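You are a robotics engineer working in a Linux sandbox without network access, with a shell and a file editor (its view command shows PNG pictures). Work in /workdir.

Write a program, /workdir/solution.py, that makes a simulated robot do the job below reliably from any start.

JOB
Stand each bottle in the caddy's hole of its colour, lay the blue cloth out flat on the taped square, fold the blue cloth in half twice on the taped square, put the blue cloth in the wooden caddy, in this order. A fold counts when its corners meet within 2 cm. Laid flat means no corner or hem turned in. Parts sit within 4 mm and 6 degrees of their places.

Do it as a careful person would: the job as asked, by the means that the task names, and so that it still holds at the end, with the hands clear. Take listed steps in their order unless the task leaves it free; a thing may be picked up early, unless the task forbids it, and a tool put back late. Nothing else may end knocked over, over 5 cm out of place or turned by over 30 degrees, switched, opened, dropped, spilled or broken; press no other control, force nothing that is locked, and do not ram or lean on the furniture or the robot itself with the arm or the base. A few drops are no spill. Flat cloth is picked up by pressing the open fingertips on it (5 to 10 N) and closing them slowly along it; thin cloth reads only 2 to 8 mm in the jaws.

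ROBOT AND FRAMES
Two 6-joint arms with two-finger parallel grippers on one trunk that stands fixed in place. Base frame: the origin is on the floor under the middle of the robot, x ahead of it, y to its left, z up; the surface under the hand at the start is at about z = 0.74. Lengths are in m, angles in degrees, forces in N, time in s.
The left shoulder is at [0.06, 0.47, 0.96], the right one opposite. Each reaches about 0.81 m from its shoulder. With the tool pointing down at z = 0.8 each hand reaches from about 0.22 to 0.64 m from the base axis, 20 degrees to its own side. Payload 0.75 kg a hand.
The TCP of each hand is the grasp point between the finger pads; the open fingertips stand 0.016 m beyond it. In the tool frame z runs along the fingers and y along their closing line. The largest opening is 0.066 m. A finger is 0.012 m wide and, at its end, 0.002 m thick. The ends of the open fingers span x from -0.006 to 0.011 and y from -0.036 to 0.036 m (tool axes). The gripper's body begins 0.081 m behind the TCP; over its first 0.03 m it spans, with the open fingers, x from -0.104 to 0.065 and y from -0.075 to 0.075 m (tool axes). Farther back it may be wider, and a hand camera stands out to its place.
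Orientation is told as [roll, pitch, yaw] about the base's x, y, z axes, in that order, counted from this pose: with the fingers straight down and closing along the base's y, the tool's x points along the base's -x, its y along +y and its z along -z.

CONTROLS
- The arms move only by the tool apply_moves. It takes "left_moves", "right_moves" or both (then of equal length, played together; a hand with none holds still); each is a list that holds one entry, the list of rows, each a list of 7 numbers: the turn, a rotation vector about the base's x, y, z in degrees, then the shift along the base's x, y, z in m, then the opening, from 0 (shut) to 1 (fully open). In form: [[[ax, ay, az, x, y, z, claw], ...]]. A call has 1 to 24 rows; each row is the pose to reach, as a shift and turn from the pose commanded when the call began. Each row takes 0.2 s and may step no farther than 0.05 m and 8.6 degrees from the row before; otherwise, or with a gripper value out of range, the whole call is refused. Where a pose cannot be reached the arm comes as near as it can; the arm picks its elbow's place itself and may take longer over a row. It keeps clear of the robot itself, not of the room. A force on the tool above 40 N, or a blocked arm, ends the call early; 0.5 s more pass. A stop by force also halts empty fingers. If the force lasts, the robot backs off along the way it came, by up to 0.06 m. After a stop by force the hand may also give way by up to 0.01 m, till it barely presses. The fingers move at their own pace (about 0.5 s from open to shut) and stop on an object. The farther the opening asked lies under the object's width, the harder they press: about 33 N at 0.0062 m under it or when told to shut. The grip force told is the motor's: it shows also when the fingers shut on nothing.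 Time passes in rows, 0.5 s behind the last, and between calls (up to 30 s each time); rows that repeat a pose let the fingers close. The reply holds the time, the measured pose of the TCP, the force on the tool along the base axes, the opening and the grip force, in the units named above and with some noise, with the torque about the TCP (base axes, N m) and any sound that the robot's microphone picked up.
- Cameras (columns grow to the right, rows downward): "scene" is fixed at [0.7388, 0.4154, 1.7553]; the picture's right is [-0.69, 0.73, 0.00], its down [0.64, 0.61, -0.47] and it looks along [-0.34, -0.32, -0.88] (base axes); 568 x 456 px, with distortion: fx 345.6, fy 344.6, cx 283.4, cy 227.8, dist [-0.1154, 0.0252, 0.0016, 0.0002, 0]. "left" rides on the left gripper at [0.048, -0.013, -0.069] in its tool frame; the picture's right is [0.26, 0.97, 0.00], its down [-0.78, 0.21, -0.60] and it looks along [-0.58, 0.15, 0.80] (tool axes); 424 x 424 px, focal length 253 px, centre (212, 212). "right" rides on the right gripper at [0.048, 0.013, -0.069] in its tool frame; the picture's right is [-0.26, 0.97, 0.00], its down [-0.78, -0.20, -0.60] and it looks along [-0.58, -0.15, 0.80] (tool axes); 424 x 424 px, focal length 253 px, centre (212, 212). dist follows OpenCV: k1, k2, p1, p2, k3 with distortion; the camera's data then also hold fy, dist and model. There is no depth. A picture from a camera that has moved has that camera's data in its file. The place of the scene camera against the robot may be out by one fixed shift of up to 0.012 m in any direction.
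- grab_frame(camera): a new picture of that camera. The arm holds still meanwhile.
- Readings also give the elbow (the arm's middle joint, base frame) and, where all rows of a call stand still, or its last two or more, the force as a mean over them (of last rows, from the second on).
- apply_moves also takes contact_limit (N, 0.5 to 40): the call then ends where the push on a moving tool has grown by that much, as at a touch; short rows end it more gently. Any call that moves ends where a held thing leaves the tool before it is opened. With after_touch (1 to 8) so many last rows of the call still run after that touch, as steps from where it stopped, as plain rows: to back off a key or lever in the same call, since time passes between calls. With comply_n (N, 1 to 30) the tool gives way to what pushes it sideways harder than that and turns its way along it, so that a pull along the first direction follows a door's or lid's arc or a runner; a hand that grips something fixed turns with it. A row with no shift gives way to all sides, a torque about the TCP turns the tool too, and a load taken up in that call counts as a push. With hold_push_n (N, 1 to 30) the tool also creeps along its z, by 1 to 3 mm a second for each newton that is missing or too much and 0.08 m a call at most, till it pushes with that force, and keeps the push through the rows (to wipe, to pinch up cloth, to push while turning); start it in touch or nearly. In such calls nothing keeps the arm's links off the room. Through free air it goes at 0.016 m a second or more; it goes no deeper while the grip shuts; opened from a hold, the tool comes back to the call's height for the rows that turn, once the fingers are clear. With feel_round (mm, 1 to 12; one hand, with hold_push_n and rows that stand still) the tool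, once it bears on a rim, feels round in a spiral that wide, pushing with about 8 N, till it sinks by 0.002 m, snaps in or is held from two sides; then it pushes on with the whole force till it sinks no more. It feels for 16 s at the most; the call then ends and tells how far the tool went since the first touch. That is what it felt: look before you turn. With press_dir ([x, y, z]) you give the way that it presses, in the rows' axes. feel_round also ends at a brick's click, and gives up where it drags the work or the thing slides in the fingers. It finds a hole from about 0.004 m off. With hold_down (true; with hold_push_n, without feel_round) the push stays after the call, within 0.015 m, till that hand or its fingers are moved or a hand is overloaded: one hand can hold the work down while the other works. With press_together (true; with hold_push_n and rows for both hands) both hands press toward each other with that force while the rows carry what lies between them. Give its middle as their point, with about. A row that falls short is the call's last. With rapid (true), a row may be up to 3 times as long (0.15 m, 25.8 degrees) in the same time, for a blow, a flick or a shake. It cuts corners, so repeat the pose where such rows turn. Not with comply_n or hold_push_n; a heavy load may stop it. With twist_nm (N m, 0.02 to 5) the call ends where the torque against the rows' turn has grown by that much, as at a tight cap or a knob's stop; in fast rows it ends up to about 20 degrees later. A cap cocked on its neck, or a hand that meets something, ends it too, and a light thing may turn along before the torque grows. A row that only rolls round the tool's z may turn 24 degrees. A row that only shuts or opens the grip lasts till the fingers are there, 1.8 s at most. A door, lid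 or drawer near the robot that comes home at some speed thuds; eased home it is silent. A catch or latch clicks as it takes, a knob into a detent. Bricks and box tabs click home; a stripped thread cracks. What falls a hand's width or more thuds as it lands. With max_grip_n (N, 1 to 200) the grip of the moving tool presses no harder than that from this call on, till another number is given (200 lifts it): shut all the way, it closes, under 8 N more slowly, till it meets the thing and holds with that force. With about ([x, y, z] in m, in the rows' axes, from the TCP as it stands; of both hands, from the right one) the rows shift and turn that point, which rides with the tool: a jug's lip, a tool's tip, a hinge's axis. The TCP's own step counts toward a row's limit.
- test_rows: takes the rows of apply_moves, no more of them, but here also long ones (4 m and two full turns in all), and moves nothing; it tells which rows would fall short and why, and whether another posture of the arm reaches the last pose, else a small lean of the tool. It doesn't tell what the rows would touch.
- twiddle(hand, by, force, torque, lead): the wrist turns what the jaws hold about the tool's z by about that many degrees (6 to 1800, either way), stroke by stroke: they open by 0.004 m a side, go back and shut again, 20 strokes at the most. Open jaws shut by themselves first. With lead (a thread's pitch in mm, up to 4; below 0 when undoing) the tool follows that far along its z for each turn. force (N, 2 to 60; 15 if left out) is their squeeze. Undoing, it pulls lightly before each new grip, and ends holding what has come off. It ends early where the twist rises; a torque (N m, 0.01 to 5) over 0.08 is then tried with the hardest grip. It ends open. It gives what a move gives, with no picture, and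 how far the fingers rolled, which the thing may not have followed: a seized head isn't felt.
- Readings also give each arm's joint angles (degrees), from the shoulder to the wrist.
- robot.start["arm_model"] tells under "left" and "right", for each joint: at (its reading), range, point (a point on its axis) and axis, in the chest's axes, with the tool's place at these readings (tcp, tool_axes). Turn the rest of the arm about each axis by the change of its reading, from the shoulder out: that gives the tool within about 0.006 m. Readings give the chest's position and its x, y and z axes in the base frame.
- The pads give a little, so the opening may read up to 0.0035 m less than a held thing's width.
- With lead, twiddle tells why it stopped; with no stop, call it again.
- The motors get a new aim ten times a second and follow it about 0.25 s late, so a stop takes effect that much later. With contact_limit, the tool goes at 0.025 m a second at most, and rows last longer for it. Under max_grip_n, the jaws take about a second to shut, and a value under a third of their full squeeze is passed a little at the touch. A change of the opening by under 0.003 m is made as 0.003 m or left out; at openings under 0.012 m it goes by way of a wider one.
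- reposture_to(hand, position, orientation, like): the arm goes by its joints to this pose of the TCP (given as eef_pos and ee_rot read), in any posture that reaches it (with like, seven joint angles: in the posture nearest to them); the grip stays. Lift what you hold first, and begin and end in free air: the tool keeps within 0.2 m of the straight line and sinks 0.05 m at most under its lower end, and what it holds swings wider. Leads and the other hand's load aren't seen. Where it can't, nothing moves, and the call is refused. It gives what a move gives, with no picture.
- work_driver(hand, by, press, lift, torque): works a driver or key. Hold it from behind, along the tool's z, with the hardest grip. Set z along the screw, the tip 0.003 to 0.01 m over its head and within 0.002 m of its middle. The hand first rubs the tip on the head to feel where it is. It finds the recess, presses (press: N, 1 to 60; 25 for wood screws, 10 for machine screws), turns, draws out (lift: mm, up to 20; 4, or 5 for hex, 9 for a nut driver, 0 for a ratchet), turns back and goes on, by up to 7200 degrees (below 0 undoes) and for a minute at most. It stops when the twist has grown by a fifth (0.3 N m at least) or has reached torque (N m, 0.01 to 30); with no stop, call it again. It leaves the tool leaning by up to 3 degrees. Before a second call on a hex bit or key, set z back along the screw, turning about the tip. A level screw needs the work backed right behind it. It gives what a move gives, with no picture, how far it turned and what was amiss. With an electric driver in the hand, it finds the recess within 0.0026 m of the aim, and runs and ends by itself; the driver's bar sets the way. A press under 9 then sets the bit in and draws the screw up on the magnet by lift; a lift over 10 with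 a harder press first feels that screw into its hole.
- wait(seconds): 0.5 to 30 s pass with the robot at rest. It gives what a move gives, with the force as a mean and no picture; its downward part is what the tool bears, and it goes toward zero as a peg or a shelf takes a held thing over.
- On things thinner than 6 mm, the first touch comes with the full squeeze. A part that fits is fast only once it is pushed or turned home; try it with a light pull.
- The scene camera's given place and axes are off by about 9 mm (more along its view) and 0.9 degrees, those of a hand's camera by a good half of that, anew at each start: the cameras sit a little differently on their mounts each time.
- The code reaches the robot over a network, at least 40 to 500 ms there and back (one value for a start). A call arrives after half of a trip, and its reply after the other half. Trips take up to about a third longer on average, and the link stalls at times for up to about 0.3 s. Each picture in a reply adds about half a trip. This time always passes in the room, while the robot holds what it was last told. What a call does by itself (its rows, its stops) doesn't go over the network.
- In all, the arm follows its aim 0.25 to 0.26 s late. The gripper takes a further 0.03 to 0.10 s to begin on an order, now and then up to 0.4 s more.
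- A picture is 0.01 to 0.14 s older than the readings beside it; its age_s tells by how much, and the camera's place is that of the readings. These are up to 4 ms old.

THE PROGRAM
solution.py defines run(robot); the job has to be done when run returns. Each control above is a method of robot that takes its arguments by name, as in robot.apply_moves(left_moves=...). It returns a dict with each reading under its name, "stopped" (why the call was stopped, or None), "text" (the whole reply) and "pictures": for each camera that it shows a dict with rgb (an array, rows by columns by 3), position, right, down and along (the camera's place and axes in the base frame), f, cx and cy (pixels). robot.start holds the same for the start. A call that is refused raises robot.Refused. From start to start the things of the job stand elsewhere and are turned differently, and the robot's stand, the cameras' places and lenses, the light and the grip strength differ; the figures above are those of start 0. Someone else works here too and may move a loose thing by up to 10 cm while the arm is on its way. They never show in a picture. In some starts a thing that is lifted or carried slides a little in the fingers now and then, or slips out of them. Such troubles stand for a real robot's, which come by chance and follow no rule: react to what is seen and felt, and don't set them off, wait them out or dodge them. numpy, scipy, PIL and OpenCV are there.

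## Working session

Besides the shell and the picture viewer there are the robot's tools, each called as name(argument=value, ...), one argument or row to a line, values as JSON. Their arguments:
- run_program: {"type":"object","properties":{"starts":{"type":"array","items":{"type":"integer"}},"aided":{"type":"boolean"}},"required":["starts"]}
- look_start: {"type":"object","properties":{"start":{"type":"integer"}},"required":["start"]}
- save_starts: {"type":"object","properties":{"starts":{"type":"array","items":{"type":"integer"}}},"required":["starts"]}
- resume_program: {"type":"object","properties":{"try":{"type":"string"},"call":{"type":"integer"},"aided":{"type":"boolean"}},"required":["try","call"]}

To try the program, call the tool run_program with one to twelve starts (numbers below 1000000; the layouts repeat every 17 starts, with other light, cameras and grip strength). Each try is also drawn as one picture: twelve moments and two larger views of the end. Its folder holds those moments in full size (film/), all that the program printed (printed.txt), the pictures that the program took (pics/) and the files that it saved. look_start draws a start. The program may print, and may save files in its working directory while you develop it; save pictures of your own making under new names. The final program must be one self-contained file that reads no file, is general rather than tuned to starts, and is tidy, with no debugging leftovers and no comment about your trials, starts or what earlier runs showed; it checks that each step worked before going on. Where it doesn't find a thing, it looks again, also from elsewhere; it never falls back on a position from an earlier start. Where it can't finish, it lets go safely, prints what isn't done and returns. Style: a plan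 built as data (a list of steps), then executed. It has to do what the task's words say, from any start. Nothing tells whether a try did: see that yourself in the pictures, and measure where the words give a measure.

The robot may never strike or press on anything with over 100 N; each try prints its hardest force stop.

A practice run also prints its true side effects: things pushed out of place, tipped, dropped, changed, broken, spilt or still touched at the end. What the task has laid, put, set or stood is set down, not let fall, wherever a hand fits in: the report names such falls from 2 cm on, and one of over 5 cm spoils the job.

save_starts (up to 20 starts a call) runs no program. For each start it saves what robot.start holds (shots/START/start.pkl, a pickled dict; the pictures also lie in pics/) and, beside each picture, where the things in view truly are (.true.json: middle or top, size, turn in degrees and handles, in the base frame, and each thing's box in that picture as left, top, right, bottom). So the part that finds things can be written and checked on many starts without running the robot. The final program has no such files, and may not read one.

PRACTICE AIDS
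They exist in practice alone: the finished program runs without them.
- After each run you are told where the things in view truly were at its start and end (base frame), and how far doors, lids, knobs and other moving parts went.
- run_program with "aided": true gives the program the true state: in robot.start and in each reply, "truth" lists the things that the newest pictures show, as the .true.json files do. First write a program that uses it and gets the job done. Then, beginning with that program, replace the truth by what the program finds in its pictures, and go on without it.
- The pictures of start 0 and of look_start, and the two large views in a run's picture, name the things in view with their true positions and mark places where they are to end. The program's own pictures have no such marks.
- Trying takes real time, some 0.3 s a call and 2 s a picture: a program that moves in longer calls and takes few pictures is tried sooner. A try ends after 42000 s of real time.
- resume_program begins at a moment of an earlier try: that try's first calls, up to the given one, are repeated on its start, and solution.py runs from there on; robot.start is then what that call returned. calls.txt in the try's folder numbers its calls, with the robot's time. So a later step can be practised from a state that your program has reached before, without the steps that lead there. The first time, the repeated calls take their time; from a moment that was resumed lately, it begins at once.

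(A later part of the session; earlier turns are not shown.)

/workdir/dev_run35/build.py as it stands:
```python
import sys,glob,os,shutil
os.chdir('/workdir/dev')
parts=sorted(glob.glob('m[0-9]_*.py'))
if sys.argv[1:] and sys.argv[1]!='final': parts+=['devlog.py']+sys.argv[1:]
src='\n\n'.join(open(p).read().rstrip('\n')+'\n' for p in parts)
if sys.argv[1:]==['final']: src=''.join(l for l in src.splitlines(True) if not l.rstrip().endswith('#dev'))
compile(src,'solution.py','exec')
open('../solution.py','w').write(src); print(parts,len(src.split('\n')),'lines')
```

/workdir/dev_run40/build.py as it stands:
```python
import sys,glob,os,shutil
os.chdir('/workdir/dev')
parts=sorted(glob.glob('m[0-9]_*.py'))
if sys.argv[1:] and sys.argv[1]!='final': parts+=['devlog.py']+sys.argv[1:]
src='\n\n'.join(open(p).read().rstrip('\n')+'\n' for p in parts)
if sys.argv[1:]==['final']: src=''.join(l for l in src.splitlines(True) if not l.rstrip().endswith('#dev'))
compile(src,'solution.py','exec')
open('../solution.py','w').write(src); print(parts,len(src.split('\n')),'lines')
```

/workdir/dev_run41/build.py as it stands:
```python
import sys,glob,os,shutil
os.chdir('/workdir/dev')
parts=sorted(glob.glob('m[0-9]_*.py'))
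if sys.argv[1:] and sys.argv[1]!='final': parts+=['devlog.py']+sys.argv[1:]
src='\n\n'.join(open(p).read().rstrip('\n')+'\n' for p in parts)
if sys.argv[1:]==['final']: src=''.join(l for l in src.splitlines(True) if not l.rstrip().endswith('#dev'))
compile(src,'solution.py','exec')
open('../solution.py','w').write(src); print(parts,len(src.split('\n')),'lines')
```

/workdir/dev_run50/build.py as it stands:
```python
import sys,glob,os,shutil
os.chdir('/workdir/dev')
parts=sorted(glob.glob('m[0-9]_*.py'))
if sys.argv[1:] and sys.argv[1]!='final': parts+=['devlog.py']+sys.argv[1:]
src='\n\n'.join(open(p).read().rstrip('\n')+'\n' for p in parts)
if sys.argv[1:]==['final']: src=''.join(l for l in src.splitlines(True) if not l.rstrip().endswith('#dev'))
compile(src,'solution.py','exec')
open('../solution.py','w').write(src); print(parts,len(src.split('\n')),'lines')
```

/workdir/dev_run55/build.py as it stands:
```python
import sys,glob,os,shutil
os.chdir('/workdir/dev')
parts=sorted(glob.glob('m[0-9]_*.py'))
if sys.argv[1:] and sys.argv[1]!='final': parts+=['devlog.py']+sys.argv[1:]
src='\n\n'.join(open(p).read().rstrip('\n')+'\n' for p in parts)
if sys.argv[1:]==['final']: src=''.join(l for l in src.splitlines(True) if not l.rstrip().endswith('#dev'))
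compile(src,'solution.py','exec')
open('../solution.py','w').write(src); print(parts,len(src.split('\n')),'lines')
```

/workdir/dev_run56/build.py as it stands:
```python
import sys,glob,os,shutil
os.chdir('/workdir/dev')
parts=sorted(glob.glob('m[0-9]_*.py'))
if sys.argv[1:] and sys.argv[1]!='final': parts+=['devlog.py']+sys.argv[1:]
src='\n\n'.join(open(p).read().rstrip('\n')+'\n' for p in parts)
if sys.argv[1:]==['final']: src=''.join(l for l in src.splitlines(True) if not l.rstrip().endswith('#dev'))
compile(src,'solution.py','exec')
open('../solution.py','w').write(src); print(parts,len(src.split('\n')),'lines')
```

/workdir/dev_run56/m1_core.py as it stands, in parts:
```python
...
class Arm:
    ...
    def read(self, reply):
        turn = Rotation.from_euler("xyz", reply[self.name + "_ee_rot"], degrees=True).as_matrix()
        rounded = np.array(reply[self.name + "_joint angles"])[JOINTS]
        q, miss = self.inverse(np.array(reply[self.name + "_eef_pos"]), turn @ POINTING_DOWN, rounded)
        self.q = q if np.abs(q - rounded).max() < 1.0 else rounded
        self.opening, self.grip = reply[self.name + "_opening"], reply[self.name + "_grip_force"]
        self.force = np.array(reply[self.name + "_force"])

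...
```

```bash
cd /workdir/dev; sed -n 520,1010p ../solution.py
```

```text
    """A straight stretch for the named hands, in at least that many rows of at most that step."""
    return goals, step, rows


def resting(hand):
    return to([-0.12, SIDE[hand] * 0.42, TABLE + 0.32], tool(-SIDE[hand] * 45), 1.0)


class Rig:
    """The robot with both its arms and its cameras."""

    def __init__(self, robot):
        self.robot = robot
        self.calibration = Calibration()
        self.arms = {hand: Arm(hand, robot.start, self.calibration) for hand in HANDS}
        self.square_found, self.moves, self.time = False, 0, 0.0

    def route(self, legs):
        hands = [hand for hand in HANDS if any(hand in goals for goals, _, _ in legs)]
        now = {h: (*self.arms[h].aim, self.arms[h].claw, self.arms[h].push) for h in hands}
        paths = {h: [] for h in hands}
        for goals, step, rows in legs:
            ends = {h: tuple(old if new is None else new for old, new in zip(now[h], goals.get(h, now[h])))
                    for h in hands}
            turns = {h: self.arms[h].yaw_of(*ends[h][:2]) - self.arms[h].yaw_of(*now[h][:2]) for h in hands}
            for h in hands:
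                angle = max(abs(turns[h]), turn_between(ends[h][1], now[h][1]))
                rows = max(rows, dist(ends[h][0], now[h][0]) / step, angle / 7.4)
            rows = int(np.ceil(rows))
            for h in hands:
                paths[h] += between(now[h], ends[h], np.arange(1, rows + 1) / rows, turns[h])
            now = ends
        return paths

    def commands(self, paths):
        """Rows {hand: (p, R, claw, 0)} of commanded poses, none farther apart than a row may step."""
        rows = [{h: (*self.arms[h].told, self.arms[h].claw, 0) for h in paths}]
        for waypoints in zip(*paths.values()):
            last = rows[-1]
            row = {h: (*self.arms[h].order(p, R, push), claw, 0) for h, (p, R, claw, push) in zip(paths, waypoints)}
            parts = max(max(dist(row[h][0], last[h][0]) / 0.0495, turn_between(row[h][1], last[h][1]) / 8.55) for h in row)
            parts = max(1, int(np.ceil(parts)))
            pieces = {h: between(last[h], row[h], np.arange(1, parts + 1) / parts) for h in row}
            rows += [{h: pieces[h][k] for h in row} for k in range(parts)]
        return rows[1:]

    def move(self, *legs, free=True, **options):
        """Plays the legs. free: the hands end in free air."""
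        self.follow(self.route(legs), free, **options)

    def follow(self, paths, free, **options):
        rows = self.commands(paths)
        self.moves += 1
        for first in range(0, len(rows), 24):
            part = rows[first:first + 24]
            moves = {}
            for hand in paths:
                p0, R0 = self.arms[hand].told
                moves[hand + "_moves"] = [[[*np.degrees(log_rot(R @ R0.T)).tolist(), *(p - p0).tolist(),
                                            float(np.clip(claw, 0, 1))] for p, R, claw, _ in (row[hand] for row in part)]]
            reply = self.robot.apply_moves(**moves, **options)
            self.time = reply["t"]
            for arm in self.arms.values():
                arm.read(reply)
            for hand in paths:
                p, R, self.arms[hand].claw, _ = part[-1][hand]
                self.arms[hand].told = (p, R)
            if reply["stopped"] or "out of reach" in reply["text"]:
                for hand in paths:
                    self.arms[hand].resume()
                raise Stopped(reply["stopped"] or "a pose is out of reach")
        for hand in paths:
            if free and not self.arms[hand].push.any():
                self.arms[hand].learn_offset()

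    def come_anew(self, **goals):
        """Comes down on the goals from a little above, so that the joints' friction acts as it did before."""
        aside = {}
        for hand, (p, R, _, _) in goals.items():
            arm = self.arms[hand]
            aside[hand] = to(*arm.pose(arm.solve(p + 0.009 * UP, arm.eased(p, R), arm.wanted)[0] + SLACK))
        self.move(leg(rows=2, **aside), leg(rows=2, **goals))

    def settle(self, hands, tolerance=0.002, upright=0.003):
        """Works off what the hands still miss their aim by."""
        for _ in range(3):
            misses = {h: self.arms[h].pose()[0] - self.arms[h].aim[0] for h in hands}
            off = [h for h, miss in misses.items() if np.hypot(*miss[:2]) > tolerance or abs(miss[2]) > upright]
            if not off:
                return
            self.come_anew(**{h: to(*self.arms[h].aim) for h in off})

    def press(self, forces):
        """Presses the fingertips down from just over the table; gives for each hand the push to ask for."""
        asked = dict(forces)
        for _ in range(4):
            self.move(leg(rows=2, **{h: to(press=asked[h]) for h in forces}), leg(**{h: to(press=asked[h]) for h in forces}))
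            lacking = {h: force + FRICTION_FORCE - self.arms[h].force[2] for h, force in forces.items()}
            if all(-5 < lack < 2 for lack in lacking.values()):
                break
            asked = {h: float(np.clip(asked[h] + 0.8 * lacking[h], 1, force + 11)) for h, force in forces.items()}
        return asked

    def rest(self):
        """Lifts both hands and takes them aside."""
        if self.square_found:
            self.move(leg(**{h: to(at(arm.aim[0], max(0.2, arm.aim[0][2] - TABLE))) for h, arm in self.arms.items()}),
                      leg(**{hand: resting(hand) for hand in HANDS}))

    def is_resting(self):
        return all(dist(arm.pose()[0], resting(hand)[0]) < 0.05 for hand, arm in self.arms.items())

    def look(self, camera):
        """A new picture, its camera's pose corrected as well as is known."""
        view = View(self.robot.grab_frame(camera=camera)["pictures"][camera])
        if camera == "scene":
            origin, axes = self.calibration.stand()
            view.p, view.R = origin + axes @ view.p, axes @ view.R
            if self.square_found:
                register(view, 0.03, 0.04)
            return view
        arm = self.arms[camera]
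        if not arm.mount_known and arm.opening > JAW - 0.001:
            self.calibrate_mount(arm, view)
        view.clear = self.clear_of_fingers(arm, view)
        view.p, view.R = arm.camera()
        if self.square_found:
            arm.calibrations += self.calibrate_arm(arm, view)
        return view

    def find_square(self, camera):
        """Looks for the taped square, from whose middle all positions are told from then on."""
        found = search_square(self.look(camera))
        if found:
            centre, yaw = found
            self.calibration.rough_stand = np.array([-centre @ along(yaw), -centre @ along(yaw + 90), -np.radians(yaw)])
            self.square_found = True
            for arm in self.arms.values():
                arm.aim = arm.pose(arm.wanted)
        return self.square_found

    def get_bearings(self):
        """Finds the taped square and calibrates both arms on it."""
        for hand in HANDS:
            self.look(hand)
        if not self.square_found and not any(self.find_square(camera) for camera in ("scene", *HANDS)):
            self.move(leg(**{hand: to([0.3, SIDE[hand] * 0.25, TABLE + 0.35], tool(-SIDE[hand] * 70), 1.0) for hand in HANDS}))
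            raise Trouble("the taped square is not to be seen")
        for place, height, yaw, lean in (((-0.08, 0.21), 0.35, -90, 10), ((0.0, 0.2), 0.24, -90, 0), ((-0.12, 0.16), 0.25, -20, 0)):
            self.move(leg(**{h: to(at(np.array(place) * [1, SIDE[h]], height), tool(SIDE[h] * yaw, lean), 1.0) for h in HANDS}),
                      leg(left=to(), right=to()))
            for hand in HANDS:
                self.look(hand)
        self.move(leg(left=resting("left")))

    def has_bearings(self):
        return all(arm.calibrations > 0 for arm in self.arms.values())

    def calibrate_mount(self, arm, view):
        """The open fingertips in the picture tell how the camera sits on the hand."""
        tips = find_fingertips(view, arm.side, arm.tips_in_picture(view))
        if tips is None:
            return
        fit, before = self.calibration, self.calibration.state()
        fit.take(lambda: (arm.tips_in_picture(view) - tips).ravel(), np.eye(8))
        arm.mount_known = np.abs(arm.tips_in_picture(view) - tips).max() < 2.5
        if not arm.mount_known:
            fit.errors, fit.evidence, fit.information = before

    def calibrate_arm(self, arm, view):
        """The tape in the picture tells where the hand truly is; gives whether it showed well enough."""
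        doubt = np.diag(np.linalg.inv(self.calibration.information))[arm.share]
        if doubt[3:5].sum() < np.radians(1.5) ** 2:
            information = register(view, 0.004, 0.012)
        else:
            centre, _ = search_square(view) or ((0.0, 0.0), 0)
            information = register(view, 0.02, 0.08, centre)
        if information is None:
            return False
        scatter = np.diag(np.repeat([0.0007, 0.002], 3) ** 2)

        def misfit():
            p, R = arm.camera()
            return np.r_[p - view.p, log_rot(R @ view.R.T)]

        self.calibration.take(misfit, information @ np.linalg.inv(np.eye(6) + scatter @ information))
        trust = np.linalg.inv(scatter)
        change = np.linalg.solve(information + trust, trust @ misfit())
        view.p, view.R = view.p + change[:3], exp_rot(change[3:]) @ view.R
        return True

    @staticmethod
    def clear_of_fingers(arm, view):
        """One where the hand's own fingers do not hide the view."""
        clear = np.ones(view.rgb.shape[:2], np.float32)
        for sign in (-1, 1):
            inner = arm.opening / 2 - 0.001
            section = [(0.011, 0.003, 0.017), (-0.003, 0.003, 0.017), (0.021, 0.022, -0.024), (-0.016, 0.02, -0.06)]
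            points = np.array([[x, sign * (inner + y), z] for x, thick, z in section for y in (0, thick)]
                              + [[0.024, sign * (inner + 0.05), -0.03], [-0.016, sign * (inner + 0.05), -0.06]])
            hull = cv2.convexHull(np.round(arm.tips_in_picture(view, points)).astype(np.int32))
            cv2.fillConvexPoly(clear, hull, 0)
        return clear


# ---------------------------------------------------------------- seeing the bottles and the caddy

COLOURS = ("white", "violet", "teal", "black")
# How much brighter white is than the table, as a logarithm.
WHITE = 0.3
BOTTLE_RADIUS, SHOULDER = 0.017, 0.066
CAP_TOP, BOTTLE_HEIGHT = 0.089, 0.108
# Body, cap and nozzle: height and radius at both ends; how many points mark the lower end, a side, the upper end.
BOTTLE_PARTS = (((0.0015, BOTTLE_RADIUS), (SHOULDER, BOTTLE_RADIUS), 9, 5, 8),
                ((0.0772, 0.0106), (CAP_TOP, 0.0106), 7, 2, 7),
                ((0.091, 0.0041), (BOTTLE_HEIGHT, 0.0019), 0, 3, 2))
RIM, CADDY_FLOOR = 0.032, 0.005
RING_RADIUS, HOLE_PITCH = 0.0235, 0.0557
CADDY_OFFSET, CADDY_HALF = 0.0825, 0.118
TRAY_OFFSET, TRAY_HALF = 0.1105, np.array([0.0845, 0.113])
COMPASS = np.array([along(angle) for angle in range(0, 360, 15)])


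def grid(centre, reach, step):
    run = np.arange(-reach, reach + step / 2, step)
    return np.asarray(centre, float)[:2] + np.stack(np.meshgrid(run, run, indexing="ij"), -1).reshape(-1, 2)


def bottle_ground(step, others):
    """A grid over the part of the table where a bottle may be, beside the others."""
    places = grid((0.0, -0.24), 0.44, step)
    free = cdist(places, others).min(1, initial=1.0) > 0.025
    return places[free & (places[:, 0] > TABLE_EDGE) & (places[:, 0] < 0.28)]


def peaks(places, scores, least, apart):
    """The best scoring places, no two of them nearer than apart."""
    found, scores = [], scores.copy()
    while scores.max() > least and len(found) < 12:
        found.append(places[scores.argmax()])
        scores[np.linalg.norm(places - found[-1], axis=1) < apart] = -9
    return found


def climb(score, place, steps):
    """The place near by that scores best, and its score."""
    for step in steps:
        places = grid(place, 3 * step, step)
        scores = score(places)
        place = places[scores.argmax()]
    return place, scores.max()


def colour_misfits(shade):
    """How unlike each of COLOURS a shade is, given as its logarithm against white."""
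    red, green, blue = shade
    purple, cold, light = (red + blue) / 2 - green, blue - red, (red + green + blue) / 3
    return np.array([np.hypot(purple, cold) + np.maximum(0, -0.45 - light),
                     2 * np.maximum(0, 0.25 - purple) + np.maximum(0, 0.05 - cold),
                     2 * np.maximum(0, purple + 0.15) + np.maximum(0, 0.3 - cold),
                     np.hypot(purple, cold) + np.maximum(0, light + 1.0)])


def drum_outline(view, places, radius, low, high):
    """Points on the outline of upright drums as the camera sees them, and their outward directions."""
    away = unit(places - view.p[:2])[:, None]
    ways = COMPASS[:, :1] * away + COMPASS[:, 1:] * away[..., ::-1] * [-1, 1]
    top = ((places[:, None] - view.p[:2]) * ways).sum(-1) + radius > 0
    shares = np.linspace(0.1, 0.9, 4)
    ways = np.concatenate([ways, np.repeat(ways[:, [6, 18]], len(shares), 1)], 1)
    heights = np.concatenate([top, np.broadcast_to(np.tile(shares, 2), (len(places), 2 * len(shares)))], 1)
    points = at(places[:, None] + radius * ways)
    points[..., 2] += low + (high - low) * heights
    return points, np.concatenate([ways, 0 * ways[..., :1]], -1)


def edge_strength(view, points, ways, gap, full):
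    """Summed over the seen points: the contrast across an outline, 1 where it reaches full; and their number."""
    image = np.dstack([view.log, view.clear])
    inner, outer = view.sample(image, points - gap * ways), view.sample(image, points + gap * ways)
    seen = np.minimum(inner[..., 3], outer[..., 3]) > 0.99
    return (np.tanh(np.abs(inner - outer)[..., :3].max(-1) / full) * seen).sum(-1), seen.sum(-1)


def bottle_score(views, places, floor=0.0, gap=0.002, full=0.25):
    """From 0 to 1: how well the views show a bottle standing at each of the places."""
    edges, counted, bright, caps = 0, 0, 0, 0
    for view in views:
        points, ways = drum_outline(view, places, BOTTLE_RADIUS, floor if floor < 0.001 else RIM, floor + SHOULDER)
        strength, seen = edge_strength(view, points, ways, gap, full)
        edges, counted = edges + strength, counted + seen
        cap = view.sample(np.dstack([view.log.min(2), view.clear]), at(places[:, None] + 0.007 * COMPASS[::3], floor + CAP_TOP))
        seen = cap[..., 1] > 0.99
        bright = bright + (np.clip((cap[..., 0] - view.grey.min()) / 0.25, -1, 1) * seen).sum(-1)
        caps = caps + seen.sum(-1)
    return (edges / (counted + 6) + bright / (caps + 1)) / 2


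def silhouette(view, feet, axes):
    """Points on the outlines of bottles in any pose as the camera sees them, and their outward directions."""
    rise = ((view.p - feet) * axes).sum(-1, keepdims=True)
    toward = view.p - feet - rise * axes
    far = np.linalg.norm(toward, axis=-1, keepdims=True) + 1e-9
    angles, profile = [], []
    for low, high, below, sides, above in BOTTLE_PARTS:
        slope = (high[1] - low[1]) / (high[0] - low[0])
        edge = np.arccos(np.clip((low[1] + slope * (rise - low[0])) / far, -1, 1))
        angles += [edge * np.linspace(-0.9, 0.9, below), edge * np.repeat([-1, 1], sides),
                   np.pi + (np.pi - edge) * np.linspace(-0.9, 0.9, above)]
        shares = np.r_[np.zeros(below), np.tile(np.linspace(0.15, 0.85, sides), 2), np.ones(above)]
        profile.append(low + shares[:, None] * np.subtract(high, low))
    angles, profile = np.hstack(angles)[..., None], np.vstack(profile)
    ways = np.cos(angles) * (toward / far)[:, None] + np.sin(angles) * np.cross(axes, toward / far)[:, None]
    return feet[:, None] + profile[:, :1] * axes[:, None] + profile[:, 1:] * ways, ways


def outline_score(views, feet, axes, gap=1.5, full=0.25):
    """From 0 to 1: how well the views show the outlines of bottles in those poses. gap is in pixels."""
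    total, counted = 0, 0
    for view in views:
        points, ways = silhouette(view, feet, axes)
        pixels = view.project(points)
        across = gap * unit(view.project(points + 0.0005 * ways) - pixels)
        contrast = np.abs(read_pixels(view.log, pixels + across) - read_pixels(view.log, pixels - across)).max(-1)
        seen = read_pixels(view.clear, pixels - 3 * across) > 0.99
        total, counted = total + (np.tanh(contrast / full) * seen).sum(-1), counted + seen.sum(-1)
    return total / (counted + 8)


def fit_bottle(views, foot, axis, shifts, tilts, tries=1500):
    """The pose (foot, axis) near the given one that fits the views best, and its score.

    shifts and tilts: the directions in which it is in doubt, each as long as that doubt.
    """
    chance = np.random.default_rng(0)
    modes = np.array([[*shift, 0, 0, 0] for shift in shifts] + [[0, 0, 0, *tilt] for tilt in tilts])
    mean, spread = np.zeros(len(modes)), np.eye(len(modes))
    for gap, full in ((5, 0.3), (4, 0.3), (3, 0.3), (2, 0.4), (1.5, 0.5), (1, 0.5), (1, 0.5), (1, 0.5)):
        draws = chance.multivariate_normal(mean, spread, tries)
        axes = unit(axis + draws @ modes[:, 3:])
        feet = foot + draws @ modes[:, :3] + (axis - axes) * BOTTLE_HEIGHT * 0.42
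        best = np.argsort(0.004 * (draws ** 2).sum(1) - outline_score(views, feet, axes, gap, full))[:tries // 25]
        mean, spread = draws[best].mean(0), 1.3 * np.cov(draws[best].T) + 0.02 * spread
    foot, axis = feet[best[:1]], axes[best[:1]]
    return foot[0], axis[0], float(outline_score(views, foot, axis)[0])


def bottle_near(view, place, others):
    """Where a close view best shows a standing bottle near a place, the other bottles aside."""
    places = grid(place, 0.044, 0.004)
    for other in others:
        places = places[np.linalg.norm(places - other, axis=1) > 1.6 * BOTTLE_RADIUS]
    scores = outline_score([view], at(places), np.tile(UP, (len(places), 1)), 4, 0.3)
    fits = [fit_bottle([view], at(peak), UP, np.eye(3)[:2] * 0.003, [], 200)
            for peak in peaks(places, scores, 0.8 * scores.max(), 0.012)[:5]]
    return max(fits, key=lambda fit: fit[2], default=(at(place), UP, 0.0))


def shows_cap(view, place, floor):
    """Whether the view shows a white cap there, shaded round its nozzle as no bare surface is."""
    image = np.dstack([view.log, view.clear])
    top = view.sample(image, at(place + np.linspace(0.001, 0.0085, 5)[:, None, None] * COMPASS, floor + CAP_TOP))
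    top = top[top[..., 3] > 0.99, :3]
    if len(top) < 60:
        return False
    red, green, blue = np.median(top, 0) - view.grey
    shading = np.ptp(np.percentile(top.mean(1), [3, 97]))
    return np.median(top[:, 2]) > np.log(235) or (blue > 0.05 and (red + green) / 2 - blue < 0.1 and shading > 0.07)


def bottle_shade(views, place, floor=0.0):
    """The colour of a bottle's body against that of its white cap."""
    shades = []
    for view in views:
        image = np.dstack([view.log, view.clear])
        cap = view.sample(image, at(place + 0.007 * COMPASS, floor + CAP_TOP))
        facing = COMPASS[COMPASS @ unit(view.p[:2] - place) > 0.3]
        body = view.sample(image, at(place + 0.015 * facing, floor + SHOULDER + 0.001))
        cap, body = cap[cap[:, 3] > 0.99], body[body[:, 3] > 0.99]
        if len(cap) > 8 and len(body) > 4 and shows_cap(view, place, floor):
            shades.append(np.median(body, 0)[:3] - np.median(cap, 0)[:3])
    return np.median(shades, 0) if shades else None


def find_bottles(views, colours, caddy, others):
    """Colour: place, for the bottles of those colours that stand on the table."""
    places = bottle_ground(0.004, others)
    places = places[~caddy.covers(places, 0.008)]
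    rough = np.concatenate([bottle_score(views, part, 0.0, 0.004) for part in np.array_split(places, 1 + len(places) // 2000)])
    rated = []
    for place in peaks(places, rough, 0.5, 0.025):
        place, _ = climb(lambda near: bottle_score(views, near, 0.0, 0.0012, 0.6), place, (0.0015, 0.0004))
        score, shade = bottle_score(views, place[None])[0], bottle_shade(views, place)
        if shade is not None:
            misfits = colour_misfits(shade)
            rated.append((score - misfits.min() / 2, COLOURS[misfits.argmin()], place))
    found = {}
    for score, colour, place in sorted(rated, key=lambda entry: -entry[0]):
        if score > 0.62 and colour not in found and all(dist(place, other) > 0.03 for other in found.values()):
            found[colour] = place
    return {colour: place for colour, place in found.items() if colour in colours}


def colour_score(views, feet, axes, colour):
    """From 0 to 1: how well the views show a plain body of that colour and a white cap on bottles in those poses."""
    total, counted = 0, 0
    for view in views:
        across = 0.011 * unit(np.cross(axes, feet - view.p))
        points = [feet + level * axes + side * across for level in (0.01, 0.032, 0.055) for side in (-1, 0, 1)]
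        shades = view.sample(np.dstack([view.log - view.grey - WHITE, view.clear]), np.array([*points, feet + 0.083 * axes]))
        misfits, seen = colour_misfits(shades[..., :3].T), (shades[..., 3] > 0.99).all(0)
        likeness = np.exp(-3 * misfits[COLOURS.index(colour), :, :-1].mean(1) - 2 * misfits[0, :, -1])
        total, counted = total + likeness * seen, counted + seen
    return total / (counted + 0.2)


def find_fallen(views, colour, caddy, others):
    """The foot and axis of a bottle that lies, leans or stands on the caddy; or None."""
    places = bottle_ground(0.01, others)
    floors, guesses = caddy.surface(places), []
    for tilt, step in ((0, 360), (30, 45), (90, 18)):
        rise, slant = along(tilt)
        heights = floors + max(BOTTLE_RADIUS, 0.04 * rise - 0.01 * slant)
        middles = (at(places) + np.outer(heights, UP))[(tilt != 30) | (floors > 0)]
        for way in range(0, 360, step):
            axes = np.tile(np.r_[slant * along(way), rise], (len(middles), 1))
            feet = middles - 0.04 * axes
            scores = outline_score(views, feet, axes, 4, 0.4) * colour_score(views, feet, axes, colour)
            guesses += [(scores[k], feet[k], axes[k]) for k in np.argsort(-scores)[:2]]
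    fits = [fit_bottle(views, foot, axis, np.eye(3) * 0.006, np.eye(3) * 0.12, 500)
            for _, foot, axis in sorted(guesses, key=lambda guess: -guess[0])[:10]]
    scores = [score * np.sqrt(colour_score(views, foot[None], axis[None], colour)[0]) for foot, axis, score in fits]
    return fits[np.argmax(scores)][:2] if max(scores) > 0.5 else None


def stands_in_hole(views, caddy, colour):
    """Whether the views show the bottle of that colour down in its hole."""
    place, score = climb(lambda near: bottle_score(views, near, CADDY_FLOOR), caddy.hole(colour), (0.0012,))
    shade = bottle_shade(views, place, CADDY_FLOOR)
    return score > 0.65 and shade is not None and COLOURS[colour_misfits(shade).argmin()] == colour


def ring_score(views, places, gap=0.002, full=0.2):
    """From 0 to 1: how well the views show a ring with bare wood around it at each of the places."""
    total, counted = 0, 0
    for view in views:
        image = np.dstack([view.log[..., 0] - view.log[..., 2], view.clear])
        inner, outer = (view.sample(image, at(places[..., None, :] + (RING_RADIUS + s) * COMPASS, RIM)) for s in (-gap, gap))
        seen = np.minimum(inner[..., 1], outer[..., 1]) > 0.99
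        total = total + (np.tanh((outer[..., 0] - inner[..., 0]) / full) * seen).sum(-1)
        counted = counted + seen.sum(-1)
    return total / (counted + 4)


class Caddy:
    """The caddy by the middle of its row of holes, the heading from there to its tray, and the holes' colours."""

    def __init__(self, middle, yaw, colours=None):
        self.middle, self.yaw, self.colours = middle, yaw, colours
        self.row = (np.arange(4)[:, None] - 1.5) * HOLE_PITCH * along(yaw + 90)
        self.holes = middle + self.row
        self.tray = middle + TRAY_OFFSET * along(yaw)

    def hole(self, colour):
        return self.holes[self.colours.index(colour)]

    def local(self, places):
        """Places told from the middle of the row of holes, along and across the caddy."""
        return (places - self.middle) @ np.array([along(self.yaw), along(self.yaw + 90)]).T

    def covers(self, places, margin=0.0):
        return (np.abs(self.local(places) - [CADDY_OFFSET, 0]) < CADDY_HALF + margin).all(-1)

    def in_tray(self, places, margin=0.0):
        return (np.abs(self.local(places) - [TRAY_OFFSET, 0]) < TRAY_HALF + margin).all(-1)

    def surface(self, places, margin=0.0):
        """How high over the table a thing comes to rest at each of the places."""
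        return np.where(self.in_tray(places, -margin), CADDY_FLOOR, RIM * self.covers(places, margin))

    def woodenness(self, views):
        """How much more of the caddy's ground plan looks like wood than of the table around it."""
        places = grid(self.middle + CADDY_OFFSET * along(self.yaw), CADDY_HALF + 0.04, 0.01)
        inside, wood, seen = self.covers(places), 0, 0
        for view in views:
            shades = view.sample(np.dstack([view.log - view.grey, view.clear]), at(places, RIM))
            seen = seen + (shades[:, 3] > 0.99)
            wood = wood + (shades[:, 3] > 0.99) * (shades[:, 0] - shades[:, 2] > 0.25)
        return wood[inside].sum() / (seen[inside].sum() + 1) - wood[~inside].sum() / (seen[~inside].sum() + 1)

    def score(self, views, middles=None, gap=0.002, full=0.2):
```

```bash
cd /workdir/dev; grep -n "^# -----" ../solution.py; n=$(grep -n "handling the bottles\|the bottles$" ../solution.py | tail -1 | cut -d: -f1); echo $n; python3 build.py final >/dev/null; sed -n '/^# -.*handling the bottles/,/^# -.*handling the cloth/p' ../solution.py
```

```text
52:# ---------------------------------------------------------------- geometry
120:# ---------------------------------------------------------------- cameras
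321:# ---------------------------------------------------------------- arms
725:# ---------------------------------------------------------------- seeing the bottles and the caddy
1053:# ---------------------------------------------------------------- seeing the cloth
1196:# ---------------------------------------------------------------- handling the bottles
1463:# ---------------------------------------------------------------- handling the cloth
2123:# ---------------------------------------------------------------- the plan
1196
# ---------------------------------------------------------------- handling the bottles

GRIP_HEIGHT, OVER_BOTTLES, LIFT, CARRY = 0.046, 0.14, 0.024, RIM + 0.014
BOTTLE_GRIP, WIDE_OF_BOTTLE = 12.0, 0.054
BOTTLE_BALLS = np.array([(0.018, 0.018), (0.038, 0.018), (0.058, 0.018), (0.08, 0.012), (0.103, 0.007)])
# Where the right hand goes to look over its side of the table: place, height and heading.
LOOKOUTS = (((-0.14, -0.32), 0.31, 25), ((-0.12, -0.52), 0.28, 60), ((-0.1, -0.2), 0.28, -30),
            ((-0.16, -0.17), 0.3, 30), ((-0.13, -0.05), 0.3, -10), ((-0.08, -0.08), 0.3, 65),
            ((0.0, -0.3), 0.3, -15), ((-0.02, -0.55), 0.3, 15), ((-0.14, -0.56), 0.3, 0))
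# Places on the bare square where a fallen bottle may be stood up.
STANDING_ROOM = np.array([(-0.03, -0.11), (-0.12, -0.1), (0.03, -0.15)])


class Bottles:
    """The bottles and the caddy as last seen, and the right hand's work on them."""

    def __init__(self, rig):
        self.rig, self.arm = rig, rig.arms["right"]
        self.caddy, self.loose, self.stood, self.doubted, self.fallen = None, {}, set(), {}, None
        # The bottle in the hand: its colour, and its foot and axis in the hand's frame.
        self.colour, self.hold, self.rightings = None, None, 0

    def places(self, but=None):
        places = {**self.loose, **{colour: self.caddy.hole(colour) for colour in self.stood}}
        return np.array([place for colour, place in places.items() if colour != but]).reshape(-1, 2)

    def clearance(self, points, but=None):
        """How far points in space stay from the bottles and the wall."""
        gaps = [(cdist(points, at(place) + BOTTLE_BALLS[:, :1] * UP) - BOTTLE_BALLS[:, 1]).min() for place in self.places(but)]
        return float(min([points[:, 1].min() - WALL, *gaps]))

    def look_from(self, place, height, yaw):
        self.rig.move(leg(right=to(at(place, height), tool(yaw), 1.0)), leg(right=to()))
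        return self.rig.look("right")

    def missing(self):
        return [colour for colour in COLOURS if colour not in self.stood and colour not in self.loose]

    def all_stand(self):
        """Looks from more and more places till the caddy and every bottle are found; gives whether all are in it."""
        views, caddy = [self.look_from(*LOOKOUTS[0])], None
        self.stood, self.loose, self.fallen = set(), {}, None
        for lookout in LOOKOUTS[1:]:
            views.append(self.look_from(*lookout))
            caddy = caddy or find_caddy(views)
            if caddy:
                self.caddy = caddy
                for some in [views, views[-2:]][:len(views) - 1]:
                    self.stood.update(colour for colour in self.missing() if stands_in_hole(some, caddy, colour))
                    self.loose.update(find_bottles(some, self.missing(), caddy, self.places()))
                if not self.missing():
                    return not self.loose
        for colour, first in product(self.missing(), range(len(views) - 1)):
            if caddy and not self.fallen:
                pose = find_fallen(views[first:first + 2], colour, caddy, self.places())
                self.fallen = pose and (colour, *pose)
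        if not self.loose and not self.fallen:
            raise Trouble("the caddy or a bottle is not to be seen")
        return False

    def find_caddy_again(self):
        self.caddy = find_caddy([self.look_from(*lookout) for lookout in LOOKOUTS[:2]]) or self.caddy

    def best_yaw(self, place, floor, colour, liked):
        """The heading with which hand and camera keep best clear of the other bottles."""
        def merit(yaw):
            p, R = self.carrying(place, floor, yaw)[:2] if self.holds() else (at(place, floor + GRIP_HEIGHT), tool(yaw))
            sight = np.linspace(p + R @ (self.arm.mount[0] - TIP), at(place - 0.025 * along(yaw), RIM), 6)
            room = self.clearance(np.vstack([hand_shape(p, R, WIDE_OF_BOTTLE), sight]), colour)
            return min(room, 0.016) - 2e-5 * abs(yaw - liked) - 0.01 * (not self.arm.reaches(p, R))

        return max(self.arm.facing(place) + np.arange(-150, 151, 10), key=merit)

    def close_in(self, colour):
        """Goes over a bottle and makes sure that it has not been moved meanwhile."""
        place = self.loose[colour]
        yaw = self.best_yaw(place, 0.0, colour, self.arm.facing(place) + 40)
        foot, _, score = bottle_near(self.look_from(place, OVER_BOTTLES, yaw), place, self.places(colour))
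        if score > 0.3 and dist(foot[:2], place) < 0.007:
            self.loose[colour] = (place + foot[:2]) / 2
        elif colour not in self.doubted or dist(self.doubted[colour], place) > 0.005:
            self.doubted[colour] = place
            raise Trouble(f"the {colour} bottle may have been moved")

    def holds(self):
        return self.hold is not None and self.arm.opening > 0.003 and self.arm.grip > BOTTLE_GRIP / 3

    def held_pose(self, pose=None):
        """The foot and the axis of the held bottle."""
        p, R = pose or self.arm.pose()
        return p + R @ self.hold[0], R @ self.hold[1]

    def look_at_hold(self):
        """Sees how the bottle now sits in the fingers; gives the picture."""
        if not self.holds():
            raise Trouble("the bottle is not in the hand")
        view = self.rig.look("right")
        (p, R), (foot, axis) = self.arm.pose(), self.held_pose()
        level = (p - foot) @ axis
        if self.arm.opening > 1.6 * BOTTLE_RADIUS:
            guesses = [(level, 0.0025, 0.04), (level, 0.007, 0.14), (level + 0.01, 0.004, 0.05), (SHOULDER, 0.004, 0.05)]
        else:
            guesses = [(CAP_TOP + (0.009 if self.arm.opening < BOTTLE_RADIUS else -0.009), 0.006, 0.08)]
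        fits = [fit_bottle([view], foot + (level - guess) * axis, axis, R.T * [[slide], [0.001], [slide]], R.T[:2] * [[tilt], [0.02]])
                for guess, slide, tilt in guesses]
        foot, axis, score = max(fits, key=lambda fit: fit[2] + 0.05 * (fit is fits[0]))
        if score > 0.35 or len(fits) == 1:
            self.hold = (foot - p) @ R, axis @ R
        return view

    def check_hold(self):
        """Makes sure that the fingers still have the bottle well by its body; gives the picture."""
        view = self.look_at_hold()
        if -self.hold[0] @ self.hold[1] > SHOULDER - 0.008:
            raise Trouble("the bottle has slid down in the fingers")
        return view

    def shut_on(self, colour, foot, axis):
        """Shuts the fingers on the bottle between them."""
        self.rig.settle(["right"])
        for rows in (6, 2, 2, 2):
            self.rig.move(leg(right=to(claw=0.0)), leg(rows=rows, right=to()), max_grip_n=BOTTLE_GRIP)
            if self.arm.grip > BOTTLE_GRIP / 2:
                break
        p, R = self.arm.pose()
        self.colour, self.hold = colour, ((foot - p) @ R * [1, 0, 1], unit(axis @ R * [1, 0, 1]))
        if not self.holds():
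            raise Trouble("the fingers have not caught the bottle")

    def grasp(self, colour):
        """Takes hold of a standing bottle and lifts it off the table."""
        place = self.loose[colour]
        self.rig.move(leg(0.02, right=to(at(place, OVER_BOTTLES - 0.015), claw=WIDE_OF_BOTTLE / JAW)),
                      leg(0.025, right=to(at(place, GRIP_HEIGHT))))
        self.shut_on(colour, at(place), UP)
        self.rig.move(leg(0.008, right=to(self.arm.aim[0] + LIFT * UP)))
        self.check_hold()

    def let_go(self):
        self.hold, p = None, self.arm.aim[0]
        self.rig.move(leg(rows=2, right=to(claw=WIDE_OF_BOTTLE / JAW)), leg(rows=2, right=to()),
                      leg(0.03, right=to(at(p, max(OVER_BOTTLES, p[2] - TABLE)))))

    def carrying(self, place, height, yaw):
        """The hand's goal that has the held bottle upright with its foot that high over a place."""
        foot, axis = self.hold
        R = tool(yaw) @ exp_rot(swing_from(axis, -UP))
        return to(at(place, height) - R @ foot, R)

    def way(self, start, end):
        """Places in a close row from start to end, and the least height at which they clear the other bottles."""
        others = self.places(self.colour)

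        def track(via):
            return np.vstack([np.linspace(a, b, 2 + int(dist(a, b) / 0.018))[1:] for a, b in ((start, via), (via, end))])

        def room(via):
            return cdist(track(via), others).min() if len(others) else 1.0

        vias = [via for via in grid((start + end) / 2, 0.2, 0.02) if via[0] > -SQUARE_HALF[0] - 0.015]
        via = min(vias, key=lambda via: dist(start, via) + dist(via, end) + 30 * max(0.0, 0.054 - room(via)))
        if room(via) > 2 * BOTTLE_RADIUS + 0.008:
            return track(via), CARRY
        return track((start + end) / 2), BOTTLE_HEIGHT + 0.02

    def carry(self, end, yaw):
        """Carries the held bottle as low as the way allows, and looks at it again before it comes over the caddy."""
        start, first_yaw = self.held_pose()[0][:2], self.arm.yaw_of(*self.arm.aim)
        places, height = self.way(start, end)
        stations = list(zip([start, *places], np.linspace(first_yaw, yaw, len(places) + 1)))
        edge = int(self.caddy.covers(places, BOTTLE_RADIUS + 0.008).argmax())
        if edge > 2:
            low = LIFT if height == CARRY else height
            self.rig.move(*(leg(0.02, right=self.carrying(place, low, y)) for place, y in stations[:edge + 1]),
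                          leg(0.012, right=self.carrying(stations[edge][0], height, stations[edge][1])))
            self.look_at_hold()
        self.rig.move(*(leg(0.02, right=self.carrying(place, height, y)) for place, y in stations[edge if edge > 2 else 0:]),
                      leg(right=to()), leg(0.01, rows=2, right=self.carrying(end, RIM + 0.007, yaw)))

    def is_down(self, level):
        """Whether the held bottle is seen to be upright, with its foot under that level."""
        self.look_at_hold()
        foot, axis = self.held_pose()
        return foot[2] < TABLE + level and np.hypot(*axis[:2]) < 0.06

    def insert(self, hole, yaw):
        """Brings the held bottle right over the hole under it, and lowers it to the hole's floor."""
        rig = self.rig
        for attempt in range(12):
            view = self.check_hold()
            found, score = climb(lambda near: ring_score([view], near, 0.001, 0.4), hole, (0.002, 0.0006, 0.0002))
            if score < 0.22:
                raise Trouble("the hole is not under the bottle")
            hole, miss = found, self.held_pose()[0] - at(found, RIM + 0.005)
            if np.hypot(*miss[:2]) < 0.001 + 0.00013 * attempt and miss[2] > -0.005:
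                rig.move(leg(0.004, right=to(self.arm.aim[0] - (0.013 + miss[2]) * UP)), free=False)
                if self.arm.force[2] < FRICTION_FORCE + 2.2 + 0.3 * attempt and self.is_down(RIM - 0.004):
                    rig.move(leg(0.007, right=to(self.arm.aim[0] - (RIM - 0.008 - CADDY_FLOOR) * UP)), free=False)
                    if self.is_down(CADDY_FLOOR + 0.007):
                        return
                rig.move(leg(0.008, right=to(self.arm.aim[0] + (TABLE + RIM + 0.005 - self.held_pose(self.arm.aim)[0][2]) * UP)))
                self.check_hold()
            rig.come_anew(right=self.carrying(hole, RIM + 0.005, yaw))
        raise Trouble(f"the {self.colour} bottle does not go into its hole")

    def righting_grip(self, foot, axis):
        """The hand's pose at a fallen bottle from which it can best bring it upright; None if there is no room."""
        def merit(option):
            lean, p, R = option
            shape = hand_shape(p, R, WIDE_OF_BOTTLE)
            over = shape[:, 2] - TABLE - self.caddy.surface(shape[:, :2], 0.003) - 0.1 * np.linalg.norm(shape - p, axis=1)
            return min(over.min(), self.clearance(shape) - 0.008, 0.0) - 1e-5 * abs(lean) - (not self.arm.reaches(p, R))

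        options = []
        for turn, lean in product(range(0, 360, 30), (0, -25, 25, -50, 50, 56)):
            R = exp_rot(swing_from(UP, axis)) @ tool(heading(axis) + turn, lean)
            options.append((lean, foot + 0.046 * axis + 0.007 * R[:, 2], R))
        best = max(options, key=merit)
        return best[1:] if merit(best) > -0.007 else None

    def pick_up_fallen(self, colour, foot, axis):
        """Takes hold of a bottle that lies or leans, and stands it on the table."""
        middle = np.maximum((foot + axis * BOTTLE_HEIGHT / 2)[:2], [TABLE_EDGE, WALL + 0.14])
        views = [self.look_from(middle, 0.2, self.arm.facing(middle) + turn) for turn in (-35, 35)]
        foot, axis, score = fit_bottle(views, foot, axis, np.eye(3) * 0.005, np.eye(3) * 0.08)
        grip = score > 0.4 and self.righting_grip(foot, axis)
        if not grip:
            raise Trouble(f"the fingers cannot get at the fallen {colour} bottle")
        (p, R), self.rightings = grip, self.rightings + 1
        over = p - 0.04 * R[:, 2]
        self.rig.move(leg(right=to(at(over, 0.2), R, WIDE_OF_BOTTLE / JAW)), leg(0.02, right=to(over)), leg(0.008, right=to(p)))
        place = max(STANDING_ROOM, key=lambda room: min([0.13, *np.linalg.norm(self.places() - room, axis=1)]))
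        self.loose[colour] = place
        self.shut_on(colour, foot, axis)
        yaw = self.best_yaw(place, 0.0, colour, self.arm.facing(place))
        self.rig.move(leg(0.008, right=to(p + 0.01 * axis + 0.015 * UP)), leg(0.025, right=to(at(p, 0.19))),
                      leg(0.03, right=self.carrying(place, 0.14, yaw)), leg(0.025, right=self.carrying(place, LIFT, yaw)))
        self.set_free()

    def stand_next(self):
        if self.fallen and self.rightings < 5 and self.righting_grip(*self.fallen[1:]):
            return self.pick_up_fallen(*self.fallen)
        if not self.loose:
            raise Trouble("a fallen bottle is out of reach")
        colour = max(self.loose, key=lambda name: self.caddy.hole(name)[1])
        self.close_in(colour)
        self.grasp(colour)
        hole = self.caddy.hole(colour)
        yaw = self.best_yaw(hole, CADDY_FLOOR, colour, 90)
        self.carry(hole, yaw)
        self.insert(hole, yaw)
        self.let_go()

    def set_free(self):
        """Stands a held bottle on its place on the table, and lifts the open hand clear."""
        self.rig.move(leg(rows=2, right=to()), free=False)
        if self.holds():
            self.look_at_hold()
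            place, yaw = self.loose[self.colour], self.arm.yaw_of(*self.arm.aim)
            if dist(self.held_pose()[0][:2], place) > 0.02:
                yaw = self.best_yaw(place, 0.0, self.colour, yaw)
                self.carry(place, yaw)
                self.look_at_hold()
            self.rig.move(leg(0.008, right=self.carrying(place, -0.001, yaw)), free=False)
        self.let_go()


# ---------------------------------------------------------------- handling the cloth
```

```bash
cd /workdir/dev; head -12 m1_core.py; sed -n 1,200p mock.py | grep -n "solution\|import\|build" ; cat > lint.py <<'E'
import ast,re,builtins,symtable
src=open('/workdir/solution.py').read(); tree=ast.parse(src)
names=[n.id for n in ast.walk(tree) if isinstance(n,ast.Name) and isinstance(n.ctx,ast.Load)]
attrs=[n.attr for n in ast.walk(tree) if isinstance(n,ast.Attribute) and isinstance(n.ctx,ast.Load)]
top=set()
for n in tree.body:
    if isinstance(n,(ast.FunctionDef,ast.ClassDef)): top.add(n.name)
    if isinstance(n,ast.Assign): top|={x.id for t in n.targets for x in ast.walk(t) if isinstance(x,ast.Name)}
    if isinstance(n,(ast.Import,ast.ImportFrom)): top|={a.asname or a.name for a in n.names}
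print('unused top',sorted(t for t in top if t not in names))
for c in tree.body:
    if isinstance(c,ast.ClassDef):
        for f in c.body:
            if isinstance(f,ast.FunctionDef) and f.name not in attrs and not f.name.startswith('__'): print('unused method',c.name,f.name)
print('unused attrs',sorted({n.attr for n in ast.walk(tree) if isinstance(n,ast.Attribute) and isinstance(n.ctx,ast.Store)}-set(attrs)))
def walk(t):
    for s in t.get_symbols():
        if s.is_global() and s.is_referenced() and s.get_name() not in top and not hasattr(builtins,s.get_name()): print('undefined',t.get_name(),s.get_name())
    for c in t.get_children(): walk(c)
walk(symtable.symtable(src,'s','exec'))
for f in ast.walk(tree):
    if isinstance(f,ast.FunctionDef):
        st={n.id for n in ast.walk(f) if isinstance(n,ast.Name) and isinstance(n.ctx,ast.Store)}|{a.arg for a in f.args.args}
        ld={n.id for n in ast.walk(f) if isinstance(n,ast.Name) and isinstance(n.ctx,ast.Load)}
        if st-ld-{'_','self'}: print('unused local',f.name,st-ld-{'_','self'})
print('longest',sorted(len(l) for l in src.split('\n'))[-12:])
print([l for l in src.split('\n') if re.search(r'TUNE|SPY|say\(|START\b|open\(|truth|#dev|trial',l)])
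E
python3 lint.py; grep -n "^\s*#" ../solution.py | cut -c1-170
```

```text
from contextlib import suppress
from functools import cached_property
from itertools import permutations, product
from typing import Callable, NamedTuple

import cv2
import numpy as np
from scipy.ndimage import gaussian_filter1d, minimum_filter1d, uniform_filter1d
from scipy.optimize import brentq, least_squares, linear_sum_assignment
from scipy.spatial.distance import cdist
from scipy.spatial.transform import Rotation

1:"""dry run of solution.py on a kinematic stand-in with drawn pictures: catches exceptions, refused rows and unreachable poses"""
2:import sys,pickle,os,inspect
3:import numpy as np, cv2
5:g={}; exec(compile(open('/workdir/solution.py').read(),'solution.py','exec'),g)
6:from scipy.spatial.transform import Rotation as Ro
unused top []
unused attrs []
undefined top y
undefined top x
undefined top angle
unused local read {'miss'}
longest [132, 132, 132, 132, 132, 133, 134, 135, 138, 139, 139, 139]
[]
18:# The table's height, its edge toward the robot (x) and the wall on its right (y).
22:# The gripper. Poses in this program are those of the point midway between the fingertips.
28:# The joints: dead band by friction and sag (degrees), stiffness (N m a degree).
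34:# A turn that takes up the slack of the joints that a plain lift does not move.
36:# How far the wrist may go from the shoulder, and how far the elbow stays bent (degrees).
39:# The taped square: half the distance between the tapes' middles along x and y, and the tape's width.
52:# ---------------------------------------------------------------- geometry
120:# ---------------------------------------------------------------- cameras
321:# ---------------------------------------------------------------- arms
329:    # Joint offsets (6), a shift of the whole arm (3), shift (3) and turn (3) of the camera on its mount.
725:# ---------------------------------------------------------------- seeing the bottles and the caddy
728:# How much brighter white is than the table, as a logarithm.
732:# Body, cap and nozzle: height and radius at both ends; how many points mark the lower end, a side, the upper end.
1053:# ---------------------------------------------------------------- seeing the cloth
1196:# ---------------------------------------------------------------- handling the bottles
1201:# Where the right hand goes to look over its side of the table: place, height and heading.
1205:# Places on the bare square where a fallen bottle may be stood up.
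1215:        # The bottle in the hand: its colour, and its foot and axis in the hand's frame.
1463:# ---------------------------------------------------------------- handling the cloth
1469:# A pinch leaves a crease, and a creased corner curls: so the cloth is taken this far from its corners.
1471:# A ridge is pinched up that far from the cloth's edge and that wide; the later ones are tried after a miss.
1474:# How thick a pinch of both layers of the halved cloth reads.
1476:# How far its fold is drawn ahead as it is lifted, so that the hems arch; the later ones are tried after a miss.
1478:# The ways over the table's edge for the whole and for the folded cloth: how far in from that edge, and how high.
1481:# The first fold is laid down turned by so much, so that both arms reach the second.
1483:# The way into the tray, told from its middle: x, y, height, and the wrist's tilt ahead and away from the bottles.
1484:# It curves in from the tray's far side, which turns the trailing cloth so that it fits between the walls.
1488:# How far the robot's platform stands out from its middle, and how high over the table.
1490:# Where the left hand goes to look for the cloth, and the right hand likewise: place and heading.
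1510:# How far a loose corner of the halved cloth may stand up.
1530:        # How hard it presses, how far the hand follows the outer finger, and how thick the catch may read.
1606:        # How far its corners were seen not to lie flat, and those that were bent back since it was laid out.
1608:        # In a row: pinches that caught nothing, attempts to open it up, spreads, and spreads that came out nearly flat.
1616:    # Looking.
1669:    # Pinching.
1787:    # Bringing it to the square.
1819:    # Opening it up.
1884:        # Held far apart it hangs short and need not be drawn far. It is slackened, or it would spring aside when let go.
1931:                # Laid out by its far hem once more, the cloth would come to lie just as it does.
1945:        # The fingers open on their way ahead, or the pinched hem would fall back onto the cloth.
1996:    # Folding: the line of the fold is pinched up and lifted, so that the two halves hang together.
2079:    # Putting it away.
2123:# ---------------------------------------------------------------- the plan
2133:    # Whether the step can only begin on what the one before it has left.
```

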